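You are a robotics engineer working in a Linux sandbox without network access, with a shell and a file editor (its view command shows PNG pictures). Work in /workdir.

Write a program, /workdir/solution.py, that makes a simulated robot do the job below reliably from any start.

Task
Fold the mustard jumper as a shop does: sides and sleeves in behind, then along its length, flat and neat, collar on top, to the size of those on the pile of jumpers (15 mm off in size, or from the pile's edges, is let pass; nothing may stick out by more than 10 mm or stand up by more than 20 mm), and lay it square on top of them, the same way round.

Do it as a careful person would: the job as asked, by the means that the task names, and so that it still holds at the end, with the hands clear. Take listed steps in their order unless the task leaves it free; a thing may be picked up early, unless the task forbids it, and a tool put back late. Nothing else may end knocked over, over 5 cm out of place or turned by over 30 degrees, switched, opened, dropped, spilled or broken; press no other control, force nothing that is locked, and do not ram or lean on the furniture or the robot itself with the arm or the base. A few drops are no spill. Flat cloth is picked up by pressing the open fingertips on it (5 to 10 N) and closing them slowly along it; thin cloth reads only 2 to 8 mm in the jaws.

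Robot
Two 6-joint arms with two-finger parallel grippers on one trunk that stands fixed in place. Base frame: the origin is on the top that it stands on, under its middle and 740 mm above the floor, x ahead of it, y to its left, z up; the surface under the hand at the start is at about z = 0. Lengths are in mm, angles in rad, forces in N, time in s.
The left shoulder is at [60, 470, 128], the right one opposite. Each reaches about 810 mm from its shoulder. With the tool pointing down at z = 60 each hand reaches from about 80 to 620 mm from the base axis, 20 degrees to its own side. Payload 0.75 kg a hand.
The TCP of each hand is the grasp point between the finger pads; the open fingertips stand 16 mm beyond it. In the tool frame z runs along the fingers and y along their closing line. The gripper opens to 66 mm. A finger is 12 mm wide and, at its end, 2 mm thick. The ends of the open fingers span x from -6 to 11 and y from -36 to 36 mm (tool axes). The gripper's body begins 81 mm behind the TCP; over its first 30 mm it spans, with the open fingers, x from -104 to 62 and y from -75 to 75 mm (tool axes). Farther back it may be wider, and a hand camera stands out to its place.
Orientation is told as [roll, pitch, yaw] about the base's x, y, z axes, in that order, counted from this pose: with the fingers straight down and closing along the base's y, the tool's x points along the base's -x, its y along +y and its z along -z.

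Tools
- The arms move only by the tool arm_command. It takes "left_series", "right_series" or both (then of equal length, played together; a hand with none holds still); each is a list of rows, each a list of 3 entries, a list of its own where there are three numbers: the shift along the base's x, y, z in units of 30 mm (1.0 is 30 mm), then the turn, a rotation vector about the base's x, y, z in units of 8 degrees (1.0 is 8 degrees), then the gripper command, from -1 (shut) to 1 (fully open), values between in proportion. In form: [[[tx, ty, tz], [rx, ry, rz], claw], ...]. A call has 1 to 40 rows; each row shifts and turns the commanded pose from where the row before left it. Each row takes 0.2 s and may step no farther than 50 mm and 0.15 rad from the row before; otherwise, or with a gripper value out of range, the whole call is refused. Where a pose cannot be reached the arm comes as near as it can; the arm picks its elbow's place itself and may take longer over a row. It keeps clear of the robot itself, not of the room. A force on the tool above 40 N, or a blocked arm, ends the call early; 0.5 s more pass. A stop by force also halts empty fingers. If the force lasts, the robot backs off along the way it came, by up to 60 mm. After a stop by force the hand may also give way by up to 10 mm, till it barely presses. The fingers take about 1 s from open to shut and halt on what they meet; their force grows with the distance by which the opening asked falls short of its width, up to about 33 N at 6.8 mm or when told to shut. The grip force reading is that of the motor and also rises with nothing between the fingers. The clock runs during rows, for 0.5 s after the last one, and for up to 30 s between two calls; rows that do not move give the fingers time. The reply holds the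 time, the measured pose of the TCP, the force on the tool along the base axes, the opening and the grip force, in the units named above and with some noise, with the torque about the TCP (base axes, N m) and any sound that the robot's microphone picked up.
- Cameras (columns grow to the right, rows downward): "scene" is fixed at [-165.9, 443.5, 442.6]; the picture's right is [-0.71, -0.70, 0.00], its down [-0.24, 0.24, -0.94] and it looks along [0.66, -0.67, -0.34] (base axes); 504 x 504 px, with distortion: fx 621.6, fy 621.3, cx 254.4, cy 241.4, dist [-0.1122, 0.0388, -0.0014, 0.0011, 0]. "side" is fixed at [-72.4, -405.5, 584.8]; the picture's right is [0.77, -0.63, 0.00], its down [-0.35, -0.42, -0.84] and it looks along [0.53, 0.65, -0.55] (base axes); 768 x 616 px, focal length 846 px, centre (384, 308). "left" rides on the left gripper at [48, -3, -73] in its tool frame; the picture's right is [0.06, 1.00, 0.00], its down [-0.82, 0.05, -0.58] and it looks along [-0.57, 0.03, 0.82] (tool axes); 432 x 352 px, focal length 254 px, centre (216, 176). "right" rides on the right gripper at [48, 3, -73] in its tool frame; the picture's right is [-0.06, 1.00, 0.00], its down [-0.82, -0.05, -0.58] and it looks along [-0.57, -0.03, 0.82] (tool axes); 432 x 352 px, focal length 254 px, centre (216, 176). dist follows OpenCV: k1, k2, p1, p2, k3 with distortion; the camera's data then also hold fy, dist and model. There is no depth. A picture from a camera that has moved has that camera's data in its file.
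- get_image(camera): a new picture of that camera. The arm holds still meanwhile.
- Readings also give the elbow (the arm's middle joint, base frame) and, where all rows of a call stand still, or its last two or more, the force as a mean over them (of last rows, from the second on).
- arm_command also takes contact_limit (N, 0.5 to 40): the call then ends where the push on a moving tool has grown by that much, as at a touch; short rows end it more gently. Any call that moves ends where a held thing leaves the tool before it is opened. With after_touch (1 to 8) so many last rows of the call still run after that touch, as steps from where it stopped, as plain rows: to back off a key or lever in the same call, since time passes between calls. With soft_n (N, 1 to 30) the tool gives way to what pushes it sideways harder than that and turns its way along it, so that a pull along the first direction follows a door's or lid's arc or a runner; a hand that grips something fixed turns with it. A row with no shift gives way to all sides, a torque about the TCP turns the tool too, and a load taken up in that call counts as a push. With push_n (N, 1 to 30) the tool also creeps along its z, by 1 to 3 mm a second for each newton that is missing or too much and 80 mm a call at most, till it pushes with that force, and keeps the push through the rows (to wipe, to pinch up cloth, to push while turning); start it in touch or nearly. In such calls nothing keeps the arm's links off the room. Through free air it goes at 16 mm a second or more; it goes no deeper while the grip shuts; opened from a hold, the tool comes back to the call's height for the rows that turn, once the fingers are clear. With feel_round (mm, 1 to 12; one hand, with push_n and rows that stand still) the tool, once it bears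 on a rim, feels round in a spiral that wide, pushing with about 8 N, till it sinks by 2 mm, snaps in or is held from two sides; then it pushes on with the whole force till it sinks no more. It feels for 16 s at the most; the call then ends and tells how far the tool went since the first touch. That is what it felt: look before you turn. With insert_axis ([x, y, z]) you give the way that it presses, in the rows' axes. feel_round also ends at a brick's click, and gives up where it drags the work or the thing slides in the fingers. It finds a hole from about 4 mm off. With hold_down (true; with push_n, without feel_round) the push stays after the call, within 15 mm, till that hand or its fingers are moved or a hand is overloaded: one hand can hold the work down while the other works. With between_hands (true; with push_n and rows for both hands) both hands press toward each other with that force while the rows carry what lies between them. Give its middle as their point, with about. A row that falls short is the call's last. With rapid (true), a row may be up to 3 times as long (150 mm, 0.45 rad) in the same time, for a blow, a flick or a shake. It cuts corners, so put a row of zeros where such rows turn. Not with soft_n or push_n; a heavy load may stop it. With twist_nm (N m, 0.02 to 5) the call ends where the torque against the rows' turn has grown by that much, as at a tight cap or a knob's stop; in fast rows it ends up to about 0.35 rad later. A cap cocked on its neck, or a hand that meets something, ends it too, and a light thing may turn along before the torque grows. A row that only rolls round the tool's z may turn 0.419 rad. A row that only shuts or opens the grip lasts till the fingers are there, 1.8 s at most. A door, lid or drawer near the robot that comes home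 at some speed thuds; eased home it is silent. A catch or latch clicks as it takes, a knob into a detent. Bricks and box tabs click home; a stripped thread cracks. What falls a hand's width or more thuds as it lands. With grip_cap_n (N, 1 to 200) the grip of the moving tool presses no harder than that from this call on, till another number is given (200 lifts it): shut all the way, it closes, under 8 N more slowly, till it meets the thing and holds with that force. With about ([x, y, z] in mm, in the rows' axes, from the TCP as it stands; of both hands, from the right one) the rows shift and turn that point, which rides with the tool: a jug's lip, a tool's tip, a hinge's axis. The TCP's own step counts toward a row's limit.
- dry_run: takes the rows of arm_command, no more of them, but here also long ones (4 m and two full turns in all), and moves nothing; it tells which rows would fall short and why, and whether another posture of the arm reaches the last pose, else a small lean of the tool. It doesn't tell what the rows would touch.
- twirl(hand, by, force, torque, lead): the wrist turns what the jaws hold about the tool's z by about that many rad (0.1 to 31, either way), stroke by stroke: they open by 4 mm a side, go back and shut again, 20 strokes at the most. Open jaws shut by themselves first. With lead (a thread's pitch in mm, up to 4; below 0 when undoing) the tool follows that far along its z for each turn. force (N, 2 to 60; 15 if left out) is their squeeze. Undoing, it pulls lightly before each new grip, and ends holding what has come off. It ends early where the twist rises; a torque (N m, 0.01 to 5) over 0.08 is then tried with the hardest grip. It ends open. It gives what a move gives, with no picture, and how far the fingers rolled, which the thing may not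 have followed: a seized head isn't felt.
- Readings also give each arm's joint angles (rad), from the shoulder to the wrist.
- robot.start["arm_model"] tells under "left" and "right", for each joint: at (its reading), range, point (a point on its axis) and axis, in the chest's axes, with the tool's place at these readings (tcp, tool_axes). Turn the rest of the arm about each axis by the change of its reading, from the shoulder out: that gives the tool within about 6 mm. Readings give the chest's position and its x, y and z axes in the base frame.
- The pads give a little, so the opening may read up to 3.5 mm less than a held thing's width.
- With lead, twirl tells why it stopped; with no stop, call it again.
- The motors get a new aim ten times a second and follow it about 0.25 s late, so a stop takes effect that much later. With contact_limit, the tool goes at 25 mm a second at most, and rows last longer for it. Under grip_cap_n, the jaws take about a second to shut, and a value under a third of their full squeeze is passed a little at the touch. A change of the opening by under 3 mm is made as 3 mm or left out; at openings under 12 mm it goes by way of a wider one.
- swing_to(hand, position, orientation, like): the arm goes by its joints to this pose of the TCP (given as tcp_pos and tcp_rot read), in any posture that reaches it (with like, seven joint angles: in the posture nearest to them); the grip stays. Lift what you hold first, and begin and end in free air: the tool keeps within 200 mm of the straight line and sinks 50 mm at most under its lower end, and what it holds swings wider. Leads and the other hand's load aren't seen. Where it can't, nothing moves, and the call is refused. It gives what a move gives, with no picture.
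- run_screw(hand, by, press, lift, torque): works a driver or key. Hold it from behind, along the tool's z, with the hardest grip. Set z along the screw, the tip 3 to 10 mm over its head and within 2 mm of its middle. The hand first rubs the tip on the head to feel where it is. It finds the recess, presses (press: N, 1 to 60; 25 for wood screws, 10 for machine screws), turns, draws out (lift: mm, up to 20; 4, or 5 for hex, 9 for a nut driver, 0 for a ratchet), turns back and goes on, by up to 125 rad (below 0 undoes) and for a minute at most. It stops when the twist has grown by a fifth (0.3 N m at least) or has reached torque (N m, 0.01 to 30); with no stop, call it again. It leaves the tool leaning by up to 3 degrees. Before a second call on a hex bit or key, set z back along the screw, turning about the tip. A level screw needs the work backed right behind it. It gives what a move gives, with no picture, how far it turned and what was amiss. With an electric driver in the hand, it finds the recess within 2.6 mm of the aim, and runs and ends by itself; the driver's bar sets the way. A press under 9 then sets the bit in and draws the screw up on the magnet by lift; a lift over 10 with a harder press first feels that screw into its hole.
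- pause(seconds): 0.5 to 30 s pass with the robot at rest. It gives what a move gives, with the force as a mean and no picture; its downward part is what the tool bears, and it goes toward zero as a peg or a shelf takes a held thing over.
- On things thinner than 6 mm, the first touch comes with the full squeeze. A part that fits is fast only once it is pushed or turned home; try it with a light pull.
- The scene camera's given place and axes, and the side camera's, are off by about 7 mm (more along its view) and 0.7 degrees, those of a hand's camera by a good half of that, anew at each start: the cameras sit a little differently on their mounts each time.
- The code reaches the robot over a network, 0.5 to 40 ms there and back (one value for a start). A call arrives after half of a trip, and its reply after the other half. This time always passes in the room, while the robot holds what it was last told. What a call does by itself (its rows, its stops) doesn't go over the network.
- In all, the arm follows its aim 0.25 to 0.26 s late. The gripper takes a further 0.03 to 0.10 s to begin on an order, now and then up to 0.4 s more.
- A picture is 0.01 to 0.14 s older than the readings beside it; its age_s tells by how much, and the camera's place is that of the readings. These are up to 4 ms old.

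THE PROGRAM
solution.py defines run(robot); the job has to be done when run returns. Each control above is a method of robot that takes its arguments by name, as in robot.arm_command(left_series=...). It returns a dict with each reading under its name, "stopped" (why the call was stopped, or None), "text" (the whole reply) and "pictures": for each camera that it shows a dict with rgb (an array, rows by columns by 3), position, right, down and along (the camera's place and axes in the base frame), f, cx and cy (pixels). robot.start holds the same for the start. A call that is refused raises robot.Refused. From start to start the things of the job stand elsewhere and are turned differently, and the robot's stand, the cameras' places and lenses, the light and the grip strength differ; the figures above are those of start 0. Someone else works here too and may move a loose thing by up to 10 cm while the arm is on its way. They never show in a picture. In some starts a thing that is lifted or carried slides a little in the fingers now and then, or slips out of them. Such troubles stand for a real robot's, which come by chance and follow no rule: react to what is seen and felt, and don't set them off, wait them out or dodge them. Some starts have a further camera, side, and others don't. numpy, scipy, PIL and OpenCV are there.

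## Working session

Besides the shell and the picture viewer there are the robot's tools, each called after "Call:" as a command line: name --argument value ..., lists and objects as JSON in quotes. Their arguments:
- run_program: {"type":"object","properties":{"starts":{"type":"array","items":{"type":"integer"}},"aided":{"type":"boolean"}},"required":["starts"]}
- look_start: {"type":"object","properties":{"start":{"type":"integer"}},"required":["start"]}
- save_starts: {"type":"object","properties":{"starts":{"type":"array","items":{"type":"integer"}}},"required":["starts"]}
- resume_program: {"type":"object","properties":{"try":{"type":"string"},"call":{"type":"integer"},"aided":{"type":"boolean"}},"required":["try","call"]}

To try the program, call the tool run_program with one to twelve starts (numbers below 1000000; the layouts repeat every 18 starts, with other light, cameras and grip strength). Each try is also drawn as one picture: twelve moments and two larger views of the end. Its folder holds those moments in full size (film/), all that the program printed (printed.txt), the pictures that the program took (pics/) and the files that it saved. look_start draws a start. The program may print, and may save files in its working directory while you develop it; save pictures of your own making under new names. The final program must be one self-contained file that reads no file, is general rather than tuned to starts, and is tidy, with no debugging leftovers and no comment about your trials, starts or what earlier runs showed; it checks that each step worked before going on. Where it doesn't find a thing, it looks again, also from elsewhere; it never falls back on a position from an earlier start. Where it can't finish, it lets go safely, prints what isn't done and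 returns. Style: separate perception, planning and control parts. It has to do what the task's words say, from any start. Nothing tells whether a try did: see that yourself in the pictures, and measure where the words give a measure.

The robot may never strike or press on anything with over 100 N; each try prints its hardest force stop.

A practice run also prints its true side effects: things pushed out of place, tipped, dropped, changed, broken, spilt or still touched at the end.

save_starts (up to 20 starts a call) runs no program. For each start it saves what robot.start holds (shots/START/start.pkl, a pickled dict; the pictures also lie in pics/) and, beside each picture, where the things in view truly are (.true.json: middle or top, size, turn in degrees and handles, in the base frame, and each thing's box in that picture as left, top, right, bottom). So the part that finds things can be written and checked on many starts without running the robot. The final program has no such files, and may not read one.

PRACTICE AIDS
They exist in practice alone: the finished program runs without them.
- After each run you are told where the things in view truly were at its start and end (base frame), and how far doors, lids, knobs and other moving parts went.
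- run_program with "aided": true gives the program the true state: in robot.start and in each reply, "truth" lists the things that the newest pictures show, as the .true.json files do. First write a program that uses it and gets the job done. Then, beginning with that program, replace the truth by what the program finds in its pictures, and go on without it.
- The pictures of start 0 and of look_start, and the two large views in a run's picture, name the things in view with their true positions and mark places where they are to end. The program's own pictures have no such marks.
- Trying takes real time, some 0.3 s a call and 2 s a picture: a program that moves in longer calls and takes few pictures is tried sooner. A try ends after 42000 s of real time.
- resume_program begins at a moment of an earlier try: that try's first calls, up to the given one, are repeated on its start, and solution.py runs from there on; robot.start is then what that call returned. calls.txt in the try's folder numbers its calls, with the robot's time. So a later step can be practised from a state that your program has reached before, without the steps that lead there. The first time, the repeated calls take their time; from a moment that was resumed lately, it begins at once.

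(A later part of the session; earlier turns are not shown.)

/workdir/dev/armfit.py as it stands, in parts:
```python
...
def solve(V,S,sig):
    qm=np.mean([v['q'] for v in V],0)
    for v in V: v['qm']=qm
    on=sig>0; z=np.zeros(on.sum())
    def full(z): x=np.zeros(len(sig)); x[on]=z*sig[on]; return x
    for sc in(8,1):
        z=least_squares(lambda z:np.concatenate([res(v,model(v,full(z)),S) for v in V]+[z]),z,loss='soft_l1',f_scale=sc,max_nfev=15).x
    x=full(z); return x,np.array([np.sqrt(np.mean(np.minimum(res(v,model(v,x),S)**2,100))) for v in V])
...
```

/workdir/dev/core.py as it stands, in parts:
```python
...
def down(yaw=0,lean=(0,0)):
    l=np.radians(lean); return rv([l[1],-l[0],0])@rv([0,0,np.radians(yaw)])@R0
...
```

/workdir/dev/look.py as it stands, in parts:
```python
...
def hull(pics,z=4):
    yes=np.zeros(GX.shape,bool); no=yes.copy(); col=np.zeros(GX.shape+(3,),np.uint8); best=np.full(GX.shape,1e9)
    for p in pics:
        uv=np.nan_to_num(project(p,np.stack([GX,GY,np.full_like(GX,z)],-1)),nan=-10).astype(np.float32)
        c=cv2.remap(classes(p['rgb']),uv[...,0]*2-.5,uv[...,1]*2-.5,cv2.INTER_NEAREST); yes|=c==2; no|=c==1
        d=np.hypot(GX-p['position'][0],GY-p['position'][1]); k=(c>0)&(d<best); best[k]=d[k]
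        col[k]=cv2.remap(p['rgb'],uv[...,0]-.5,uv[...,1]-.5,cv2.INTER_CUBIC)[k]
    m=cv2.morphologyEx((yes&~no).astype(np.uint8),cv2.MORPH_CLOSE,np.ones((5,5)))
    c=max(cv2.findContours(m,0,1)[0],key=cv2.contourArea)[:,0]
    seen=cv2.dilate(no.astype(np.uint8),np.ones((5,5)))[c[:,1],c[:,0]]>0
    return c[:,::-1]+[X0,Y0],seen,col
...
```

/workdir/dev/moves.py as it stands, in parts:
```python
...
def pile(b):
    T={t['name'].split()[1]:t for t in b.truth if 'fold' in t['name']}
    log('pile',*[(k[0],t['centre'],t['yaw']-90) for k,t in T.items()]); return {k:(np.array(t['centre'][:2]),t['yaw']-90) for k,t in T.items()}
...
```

```bash
mkdir -p /workdir/dev/src; cd /workdir/dev/src
cat > a_base.py <<'E'
"""Fold the mustard jumper as a shop does and lay it square on the pile.

The jumper lies face down. Its sleeves and sides are folded in, then the hem goes over the
collar. The packet is turned round, hung from its fold by both hands and draped on the pile,
which brings the collar on top. Only one arm reaches the pile's place, so the pile is slid
nearer for that and pushed back afterwards.

Lengths are in mm, forces in N, and angles in degrees except for joints and rotation vectors.
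"""
from dataclasses import dataclass, replace

import cv2
import numpy as np
from scipy.ndimage import map_coordinates
from scipy.optimize import least_squares
from scipy.spatial.transform import Rotation

HANDS = ("left", "right")
SIDE = {"left": 1, "right": -1}
HAND_ON = {1: "left", -1: "right"}


class Setback(Exception):
    """A move went wrong in a way that a new look and another try may mend."""


class Unfinished(Exception):
    """The job cannot be taken any further."""


# ---------------------------------------------------------------------------------------------
# Geometry
# ---------------------------------------------------------------------------------------------

def direction(heading):
    return np.array([np.cos(np.radians(heading)), np.sin(np.radians(heading))])


def bearing(vector):
    return np.degrees(np.arctan2(vector[1], vector[0]))


def wrapped(angle, period=360):
    return (angle + period / 2) % period - period / 2


def unit(vector):
    return np.asarray(vector, float) / np.linalg.norm(vector)


def rotation(vector):
    angle = np.linalg.norm(vector)
    if angle < 1e-12:
        return np.eye(3)
    x, y, z = np.asarray(vector) / angle
    cross = np.array([[0, -z, y], [z, 0, -x], [-y, x, 0]])
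    return np.eye(3) + np.sin(angle) * cross + (1 - np.cos(angle)) * cross @ cross


def turn_between(start, end):
    return Rotation.from_matrix(end @ start.T).as_rotvec()


def densified(corners, step):
    edges = zip(corners, np.roll(corners, -1, axis=0))
    return np.vstack([np.linspace(a, b, int(np.linalg.norm(b - a) / step) + 1, endpoint=False)
                      for a, b in edges])


@dataclass(frozen=True)
class Frame:
    """A place on the table; u runs along its heading and v to the left of that."""
    x: float
    y: float
    heading: float

    @property
    def origin(self):
        return np.array([self.x, self.y])

    @property
    def axes(self):
        return np.array([direction(self.heading), direction(self.heading + 90)])

    def world(self, uv):
        return self.origin + np.asarray(uv) @ self.axes

    def local(self, xy):
        return (np.asarray(xy) - self.origin) @ self.axes.T

    def moved(self, u=0.0, v=0.0, turn=0.0):
        return Frame(*self.world([u, v]), self.heading + turn)

    def toward(self, goal, share):
        return Frame(*(self.origin + share * (goal.origin - self.origin)),
                     self.heading + share * (goal.heading - self.heading))

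    def is_near(self, other, distance, angle):
        return (np.linalg.norm(other.origin - self.origin) <= distance
                and abs(other.heading - self.heading) <= angle)

    def pose(self, uv, z, turn=0.0, pitch=0.0, roll=0.0):
        return pose(self.world(uv), z, self.heading + turn, pitch, roll)


@dataclass(frozen=True)
class Box:
    """A rectangle round the origin of a frame, at the height of its outline."""
    frame: Frame
    length: float
    width: float
    height: float

    def distance(self, xy):
        beyond = np.abs(self.frame.local(xy)) - [self.length / 2, self.width / 2]
        return beyond.max(axis=-1)


class Shape:
    """A closed outline, with the signed distance to it (negative inside)."""
    MARGIN = 160

    def __init__(self, points):
        self.points = np.asarray(points, float)
        self.corner = np.floor(self.points.min(axis=0)) - self.MARGIN
        size = (self.points.max(axis=0) + self.MARGIN - self.corner).astype(int)
        inside = np.zeros(size, np.uint8)
        polygon = np.round((self.points - self.corner)[:, ::-1] * 16).astype(np.int32)
        cv2.fillPoly(inside, [polygon], 1, shift=4)
        self.centroid = self.corner + np.argwhere(inside).mean(axis=0)
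        field = (cv2.distanceTransform(1 - inside, cv2.DIST_L2, cv2.DIST_MASK_PRECISE)
                 - cv2.distanceTransform(inside, cv2.DIST_L2, cv2.DIST_MASK_PRECISE))
        self.field = cv2.GaussianBlur(field, (0, 0), 1.0).astype(float)

    def distance(self, xy):
        cells = np.moveaxis(np.asarray(xy) - self.corner, -1, 0)
        return map_coordinates(self.field, cells, order=1, mode="nearest")

    def across(self, frame, u):
        """The lowest and highest v of the outline at this u."""
        return self._span(frame.local(self.points), u)

    def along(self, frame, v):
        """The lowest and highest u of the outline at this v."""
        return self._span(frame.local(self.points)[:, ::-1], v)

    @staticmethod
    def _span(points, at):
        cut = points[np.abs(points[:, 0] - at) < 4, 1]
        if len(cut) == 0:
            raise Setback("the jumper's outline is not as expected")
        return np.array([cut.min(), cut.max()])


# ---------------------------------------------------------------------------------------------
# Arm model
# ---------------------------------------------------------------------------------------------

FINGERS_DOWN = np.diag([-1.0, 1.0, -1.0])
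FINGERTIPS = np.array([2.5, 0.0, 16.0])     # from the TCP, in tool axes
CAMERA_TO_TIPS = np.array([-45.5, 0.0, 89.0])
WRIST_TO_TIPS = 216
UPPER_ARM, FOREARM = 306, 300
EASY_REACH = 575                            # shoulder to wrist
FULL_OPENING = 66
MOVING_JOINTS = [0, 1, 3, 4, 5, 6]
SAGGING_JOINTS = [1, 2, 4]
# Likely size of an arm's errors: joint offsets, sag under load, the camera's shift and turn.
ERROR_SIZES = np.array([0.04] * 6 + [0.004] * 3 + [4.0] * 3 + [0.01] * 3)


def pose(xy, z, heading, pitch=0.0, roll=0.0):
    """A wish for the fingertips. The hand's camera looks toward the heading; pitch points
    the fingers that way and roll to the left of it."""
    return np.array([xy[0], xy[1], z, heading, pitch, roll], float)


def raised(wish, z):
    return np.r_[wish[:2], z, wish[3:]]


def tool_axes(heading, pitch, roll):
    return Rotation.from_euler("ZXY", [heading, roll, -pitch], degrees=True).as_matrix() \
        @ FINGERS_DOWN


class Arm:
    """Kinematics of one arm, with the errors that lie between its readings and the truth."""

    def __init__(self, start, hand):
        model, chest = start["arm_model"][hand], np.array(start["chest position"])
        self.hand = hand
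        self.rest = np.array(model["at"])[MOVING_JOINTS]
        self.limits = np.array(model["range"])[MOVING_JOINTS]
        self.pivots = np.array(model["point"])[MOVING_JOINTS] + chest
        self.hinges = np.array([unit(model["axis"][j]) for j in MOVING_JOINTS])
        self.rest_tcp = np.array(model["tcp"]) + chest
        self.rest_axes = Rotation.from_matrix(np.array(model["tool_axes"]).T).as_matrix()
        self.shoulder = self.pivots[1]
        self.errors = np.zeros(len(ERROR_SIZES))
        self.read(start)

    def read(self, reply):
        self.joints = np.array(reply[self.hand + "_joint angles"])[MOVING_JOINTS]
        self.read_tcp = np.array(reply[self.hand + "_tcp_pos"])
        turn = Rotation.from_euler("xyz", reply[self.hand + "_tcp_rot"])
        self.read_axes = turn.as_matrix() @ FINGERS_DOWN
        self.gap = reply[self.hand + "_finger_gap"]
        self.support = reply[self.hand + "_force"][2]
        self.correct(self.errors)

    def correct(self, errors):
        self.errors = errors
        tcp, self.axes = self.truly(self.read_tcp, self.read_axes, self.joints, errors)
        self.tips = tcp + self.axes @ FINGERTIPS

    def chain(self, joints):
        """TCP, tool axes, and each joint's pivot and hinge."""
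        turn, shift, pivots, hinges = np.eye(3), np.zeros(3), [], []
        for hinge, pivot, angle in zip(self.hinges, self.pivots, joints - self.rest):
            pivots.append(turn @ pivot + shift)
            hinges.append(turn @ hinge)
            step = rotation(hinge * angle)
            shift = turn @ (pivot - step @ pivot) + shift
            turn = turn @ step
        return turn @ self.rest_tcp + shift, turn @ self.rest_axes, np.array(pivots), \
            np.array(hinges)

    def offsets(self, joints, errors):
        """True joint angles less the read ones."""
        tcp, axes, pivots, hinges = self.chain(joints)
        masses = np.array([(pivots[1] + pivots[2]) / 2, (pivots[2] + pivots[4]) / 2,
                           tcp + axes @ [10, 0, -110]])
        weights = np.array([8.0, 8.0, 9.0])
        offsets = errors[:6].copy()
        for first, joint in enumerate(SAGGING_JOINTS):
            lever = weights[first:] @ (masses[first:] - pivots[joint]) / 1000
            offsets[joint] += errors[6 + first] * (hinges[joint] @ [-lever[1], lever[0], 0])
        return offsets

    def truly(self, position, axes, joints, errors):
        """Where something on the hand truly is, given where it is read to be."""
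        read_tcp, read_axes = self.chain(joints)[:2]
        true_tcp, true_axes = self.chain(joints + self.offsets(joints, errors))[:2]
        turn = true_axes @ read_axes.T
        return true_tcp + turn @ (position - read_tcp), turn @ axes

    def command_for(self, tips, axes, joints):
        """The TCP, axes and joints to ask for so that the fingertips truly get there."""
        tcp = tips - axes @ FINGERTIPS
        joints = joints + self.offsets(joints, self.errors)
        for _ in range(60):
            now, now_axes, pivots, hinges = self.chain(joints)
            miss = np.r_[tcp - now, 200 * turn_between(now_axes, axes)]
            if np.linalg.norm(miss) < 0.2:
                break
            jacobian = np.vstack([np.cross(hinges, now - pivots).T, 200 * hinges.T])
            step = np.linalg.solve(jacobian.T @ jacobian + 100 * np.eye(6), jacobian.T @ miss)
            joints = np.clip(joints + step * min(1, 0.3 / np.abs(step).max()), *self.limits.T)
        joints = joints - self.offsets(joints, self.errors)
        return *self.chain(joints)[:2], joints

    def stretch(self, wish):
        """Distance from the shoulder to the wrist."""
        wrist = wish[:3] - WRIST_TO_TIPS * tool_axes(*wish[3:])[:, 2]
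        return np.linalg.norm(wrist - self.shoulder)

    def leaned(self, wish):
        """The tool axes nearest to the wish that are in reach and clear the table."""
        pitch, roll = np.meshgrid(wish[4] + np.arange(-45, 56), wish[5] + np.arange(-55, 56))
        a, b = np.radians(pitch), np.radians(roll)
        fingers = np.stack([np.sin(a), np.cos(a) * np.sin(b), -np.cos(a) * np.cos(b)], -1)
        fingers = fingers @ rotation([0, 0, np.radians(wish[3])]).T
        wrist = wish[:3] - WRIST_TO_TIPS * fingers - self.shoulder
        stretch = np.linalg.norm(wrist, axis=-1)
        radius = np.linalg.norm(wrist[..., :2], axis=-1)
        elbow = (stretch ** 2 + FOREARM ** 2 - UPPER_ARM ** 2) / (2 * FOREARM * stretch)
        slope = np.arctan2(wrist[..., 2], radius) - np.arccos(np.clip(elbow, -1, 1))
        outward = (wrist[..., :2] * fingers[..., :2]).sum(-1) / radius
        bend = np.arccos(np.clip(np.cos(slope) * outward + np.sin(slope) * fingers[..., 2], -1, 1))
        body = (max(wish[2], 0) - 75 * np.abs(np.sin(b))
                + (97 * np.cos(a) + np.minimum(104 * np.sin(a), -62 * np.sin(a))) * np.cos(b))
        breaches = ((stretch - EASY_REACH) / 4, (bend - 2.05) / 0.02, (170 - radius) / 10,
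                    (14 - body) / 3)
        cost = ((pitch - wish[4]) / 35) ** 2 + ((roll - wish[5]) / 15) ** 2 \
            + sum(np.maximum(0, breach) ** 2 for breach in breaches)
        best = np.unravel_index(cost.argmin(), cost.shape)
        return tool_axes(wish[3], pitch[best], roll[best])


E
cat > b_perception.py <<'E'
# ---------------------------------------------------------------------------------------------
# Perception
# ---------------------------------------------------------------------------------------------

# The cut of the jumper lying flat: u from the back of the neck to the hem, v to the left.
HALF_CUT = np.array([(1, 0), (-1, 22), (-12, 49), (2, 64), (36, 150), (50, 177), (70, 208),
                     (85, 231), (120, 267), (155, 302), (200, 343), (247, 384), (284, 353),
                     (266, 319), (158, 155), (168, 153), (243, 153), (330, 136), (367, 133)], float)
CUT = Shape(densified(np.vstack([HALF_CUT, (HALF_CUT * [1, -1])[:0:-1]]), 4))
ARMPIT = np.array([158.0, 157.0])
BODY_LENGTH = 367
FLAT_HEIGHT = 2


def disc(diameter):
    return cv2.getStructuringElement(cv2.MORPH_ELLIPSE, (diameter, diameter))


class View:
    """A hand camera's picture, sorted by colour, and the place that it was taken from."""
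    ZOOM = 2

    def __init__(self, picture, arm):
        self.arm, self.joints = arm, arm.joints
        self.focal = self.ZOOM * np.array([picture["f"], picture.get("fy") or picture["f"]])
        self.centre = self.ZOOM * np.array([picture["cx"], picture["cy"]]) - 0.5
        self.read_position = np.array(picture["position"], float)
        self.read_axes = np.array([picture[key] for key in ("right", "down", "along")]).T
        self.mount = arm.read_axes
        self.correct(arm.errors)
        rgb = cv2.resize(picture["rgb"], None, fx=self.ZOOM, fy=self.ZOOM,
                         interpolation=cv2.INTER_CUBIC)
        if picture.get("dist") is not None:
            lens = np.vstack([np.c_[np.diag(self.focal), self.centre], [0, 0, 1]])
            rgb = cv2.undistort(rgb, lens, np.array(picture["dist"], float))
        hue, saturation, value = cv2.split(cv2.cvtColor(rgb, cv2.COLOR_RGB2HSV))
        yellowish = (hue > 12) & (hue < 34)
        self.hue, self.value = hue.astype(int), value
        self.mustard = yellowish & (saturation > 120) & (value > 60)
        self.coloured = ~yellowish & (saturation > 100) & (value > 35)
        self.table = (saturation < 50) & (value > 100)
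        dark = ((value < 80) & ~self.coloured).astype(np.uint8)
        self.hidden = cv2.dilate(cv2.morphologyEx(dark, cv2.MORPH_OPEN, disc(11)), disc(15)) > 0
        self.hidden[:5] = self.hidden[-5:] = self.hidden[:, :5] = self.hidden[:, -5:] = True

    def correct(self, errors):
        position = self.read_position + self.mount @ errors[9:12]
        axes = rotation(self.mount @ errors[12:]) @ self.read_axes
        self.position, self.axes = self.arm.truly(position, axes, self.joints, errors)

    def cast(self, pixels, z):
        """Where the rays through these pixels come down to this height."""
        rays = np.c_[(pixels - self.centre) / self.focal, np.ones(len(pixels))] @ self.axes.T
        drop = np.maximum(-rays[:, 2:], 0.05)
        return self.position[:2] + rays[:, :2] * (self.position[2] - z) / drop

    def from_above(self, layer, grid, z):
        """A layer of the picture at the grid's places; zero where it is not in view."""
        ahead = (np.dstack([grid, np.full(grid.shape[:2], z)]) - self.position) @ self.axes
        pixels = self.centre + self.focal * ahead[..., :2] / np.maximum(ahead[..., 2:], 1e-3)
        pixels = np.clip(pixels, -10, 1e4).astype(np.float32)
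        return cv2.remap(layer.astype(np.uint8), pixels[..., 0], pixels[..., 1], cv2.INTER_NEAREST)

    def edge(self, mask):
        """The pixels at which the mask's large patches are seen to end."""
        contours = cv2.findContours(mask.astype(np.uint8), cv2.RETR_EXTERNAL,
                                    cv2.CHAIN_APPROX_NONE)[0]
        pixels = np.vstack([c[:, 0] for c in contours if cv2.contourArea(c) > 3000]
                           + [np.zeros((0, 2), int)])
        return pixels[~self.hidden[pixels[:, 1], pixels[:, 0]]][::5].astype(float)


def table_grid(centre, reach, step=1.0):
    steps = np.arange(-reach, reach, step)
    return centre + np.stack(np.meshgrid(steps, steps, indexing="ij"), -1)


def mustard_shape(views, centre, z, carve=True):
    """The jumper's outline from above, and the share of it that is seen to end there."""
    grid = table_grid(centre, 520)
    cloth = np.any([v.from_above(v.mustard & ~v.hidden, grid, z) for v in views], axis=0)
    clear = np.any([v.from_above(~v.mustard & ~v.hidden, grid, z) for v in views], axis=0)
    mask = (cloth & ~clear if carve else cloth).astype(np.uint8)
    mask = cv2.morphologyEx(cv2.morphologyEx(mask, cv2.MORPH_CLOSE, disc(7)), cv2.MORPH_OPEN,
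                            disc(5))
    contours = cv2.findContours(mask, cv2.RETR_EXTERNAL, cv2.CHAIN_APPROX_NONE)[0]
    largest = max(contours, key=cv2.contourArea, default=None)
    if largest is None or cv2.contourArea(largest) < 8000:
        return None, 0.0
    columns, rows = largest[:, 0].T
    seen = cv2.dilate(clear.astype(np.uint8), disc(7))[rows, columns].mean()
    return Shape(grid[rows, columns]), seen


def landmarks(sleeves_out, sides_open):
    """The points of the cut that are still on the outline."""
    u, v = CUT.points.T
    side = np.sign(v)
    ends = (u < 30) | (u > 360)
    body = ends | ((u > 250) & (np.abs(v) < 160))
    return CUT.points[np.isin(side, sleeves_out) | (np.isin(side, sides_open) & body)
                      | (ends & (np.abs(v) < 62))]


def align(shape, marks, guess):
    """The frame near the guess that puts the marks on the outline, and their usual miss."""
    shifts = table_grid(np.zeros(2), 128, 8).reshape(-1, 1, 2)
    choices = []
    for turn in range(-30, 31, 5):
        frame = guess.moved(turn=turn)
        frame = Frame(*(frame.origin + guess.world(marks.mean(0)) - frame.world(marks.mean(0))),
                      frame.heading)
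        misses = np.abs(shape.distance(frame.world(marks[::2]) + shifts))
        cost = np.minimum(misses, 25).mean(axis=1)
        choices.append((cost.min(), *(frame.origin + shifts[cost.argmin(), 0]), frame.heading))
    fit = least_squares(lambda x: shape.distance(Frame(*x).world(marks)), min(choices)[1:],
                        loss="cauchy", f_scale=3, x_scale=[1, 1, 0.3])
    return Frame(*fit.x), np.median(np.abs(fit.fun))


def calibrate(arms, views, frame):
    """Both arms' errors and the flat jumper's frame, from its outline in many views."""
    edges = [(view, view.edge(view.mustard)) for view in views]
    edges = [(view, pixels[np.abs(CUT.distance(frame.local(view.cast(pixels, FLAT_HEIGHT)))) < 90])
             for view, pixels in edges]
    edges = [(view, pixels) for view, pixels in edges if len(pixels) > 30]

    def errors_in(x):
        return dict(zip(HANDS, x[3:].reshape(2, -1) * ERROR_SIZES))

    def misses(x):
        errors, place, result = errors_in(x), Frame(*x[:3]), []
        for view, pixels in edges:
            view.correct(errors[view.arm.hand])
            points = view.cast(pixels, FLAT_HEIGHT)
            ranges = np.hypot(np.linalg.norm(points - view.position[:2], axis=1), view.position[2])
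            result.append(CUT.distance(place.local(points)) * 250 / ranges)
        return result

    if any(sum(view.arm is arm for view, _ in edges) < 4 for arm in arms.values()):
        raise Setback("the jumper is in too few pictures")
    x = np.r_[frame.x, frame.y, frame.heading, np.zeros(2 * len(ERROR_SIZES))]
    for loss, scale in (("soft_l1", 8), ("soft_l1", 1.5), ("cauchy", 1.5)):
        x = least_squares(lambda x: np.concatenate(misses(x) + [x[3:]]), x, loss=loss,
                          f_scale=scale, max_nfev=12).x
    if max(np.median(np.abs(miss)) for miss in misses(x)) > 3:
        raise Setback("the pictures of the jumper do not agree")
    return errors_in(x), Frame(*x[:3])


def fit_box(points_at, guess, free_height=False):
    """The rectangle through an outline; points_at gives the outline for a supposed height."""
    def box_of(x):
        return Box(Frame(*x[:3]), x[3], x[4], x[5] if free_height else guess.height)

    points = points_at(guess.height)
    if len(points) < 60:
        return None
    centre, _, angle = cv2.minAreaRect(points.astype(np.float32))
    frame = Frame(*centre, guess.frame.heading + wrapped(angle - guess.frame.heading, 90))
    x = np.r_[frame.x, frame.y, frame.heading, np.ptp(frame.local(points), axis=0) - 10,
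              [guess.height] * free_height]
    for scale in (6, 2):
        fit = least_squares(lambda x: box_of(x).distance(points_at(box_of(x).height)), x,
                            loss="soft_l1", f_scale=scale)
        x = fit.x
    return box_of(x)


def pile_patch(view, z):
    """The middle and the hue of the coloured patch of a pile's size that lies on the table."""
    step = 2.0
    grid = table_grid(view.position[:2], 450, step)
    coloured = view.from_above(view.coloured & ~view.hidden, grid, z)
    coloured = cv2.morphologyEx(coloured, cv2.MORPH_OPEN, disc(7))
    table = view.from_above(view.table & ~view.hidden, grid, z) > 0
    visible = view.from_above(~view.hidden & ~view.mustard, grid, z) > 0
    count, labels = cv2.connectedComponents(coloured)
    choices = []
    for label in range(1, count):
        patch = (labels == label).astype(np.uint8)
        ring = (cv2.dilate(patch, disc(21)) > cv2.dilate(patch, disc(9))) & visible
        area = patch.sum() * step ** 2
        if 90 ** 2 < area < 290 ** 2 and ring.any() and table[ring].mean() > 0.5:
            hues = view.from_above(view.hue, grid, z)[patch > 0]
            choices.append((area, *grid[patch > 0].mean(axis=0), np.bincount(hues).argmax()))
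    if not choices:
        return None, None
    _, x, y, hue = max(choices)
    return np.array([x, y]), hue


def top_box(views, masks, guess):
    """The rectangle of the masked top of the pile; several views also give its height."""
    edges = []
    for view, mask in zip(views, masks):
        mask = cv2.morphologyEx(mask.astype(np.uint8), cv2.MORPH_OPEN, disc(5))
        pixels = view.edge(mask)
        near = np.linalg.norm(view.cast(pixels, guess.height) - guess.frame.origin, axis=1) < 170
        edges.append((view, pixels[near]))
    return fit_box(lambda z: np.vstack([view.cast(pixels, z) for view, pixels in edges]), guess,
                   free_height=len(views) > 1)


def collar_turn(view, box):
    """The turn that puts the collar at the near end of the box, found by its ribs and seams."""
    detail = cv2.absdiff(cv2.GaussianBlur(view.value, (0, 0), 2),
                         cv2.GaussianBlur(view.value, (0, 0), 6))
    patch = table_grid(np.array([-box.length / 2 + 42, 0]), 28)
    marks = {turn: view.from_above(detail, box.frame.moved(turn=turn).world(patch),
                                   box.height + 10).mean() for turn in (0, 90, 180, -90)}
    return max(marks, key=lambda turn: marks[turn] * (1.5 if turn == 0 else 1))


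def mismatch(view, shape, z, around):
    """The share of the view near this place that clearly contradicts the shape."""
    grid = table_grid(around, 110, 2)
    steep = np.linalg.norm(grid - view.position[:2], axis=-1) < 1.3 * view.position[2]
    distance = shape.distance(grid)
    telling = steep & (np.abs(distance) > 14) & (view.from_above(~view.hidden, grid, z) > 0)
    wrong = (view.from_above(view.mustard, grid, z) > 0) != (distance < 0)
    return wrong[telling].mean() if telling.any() else 0.0


E
```

```text
(no output)
```

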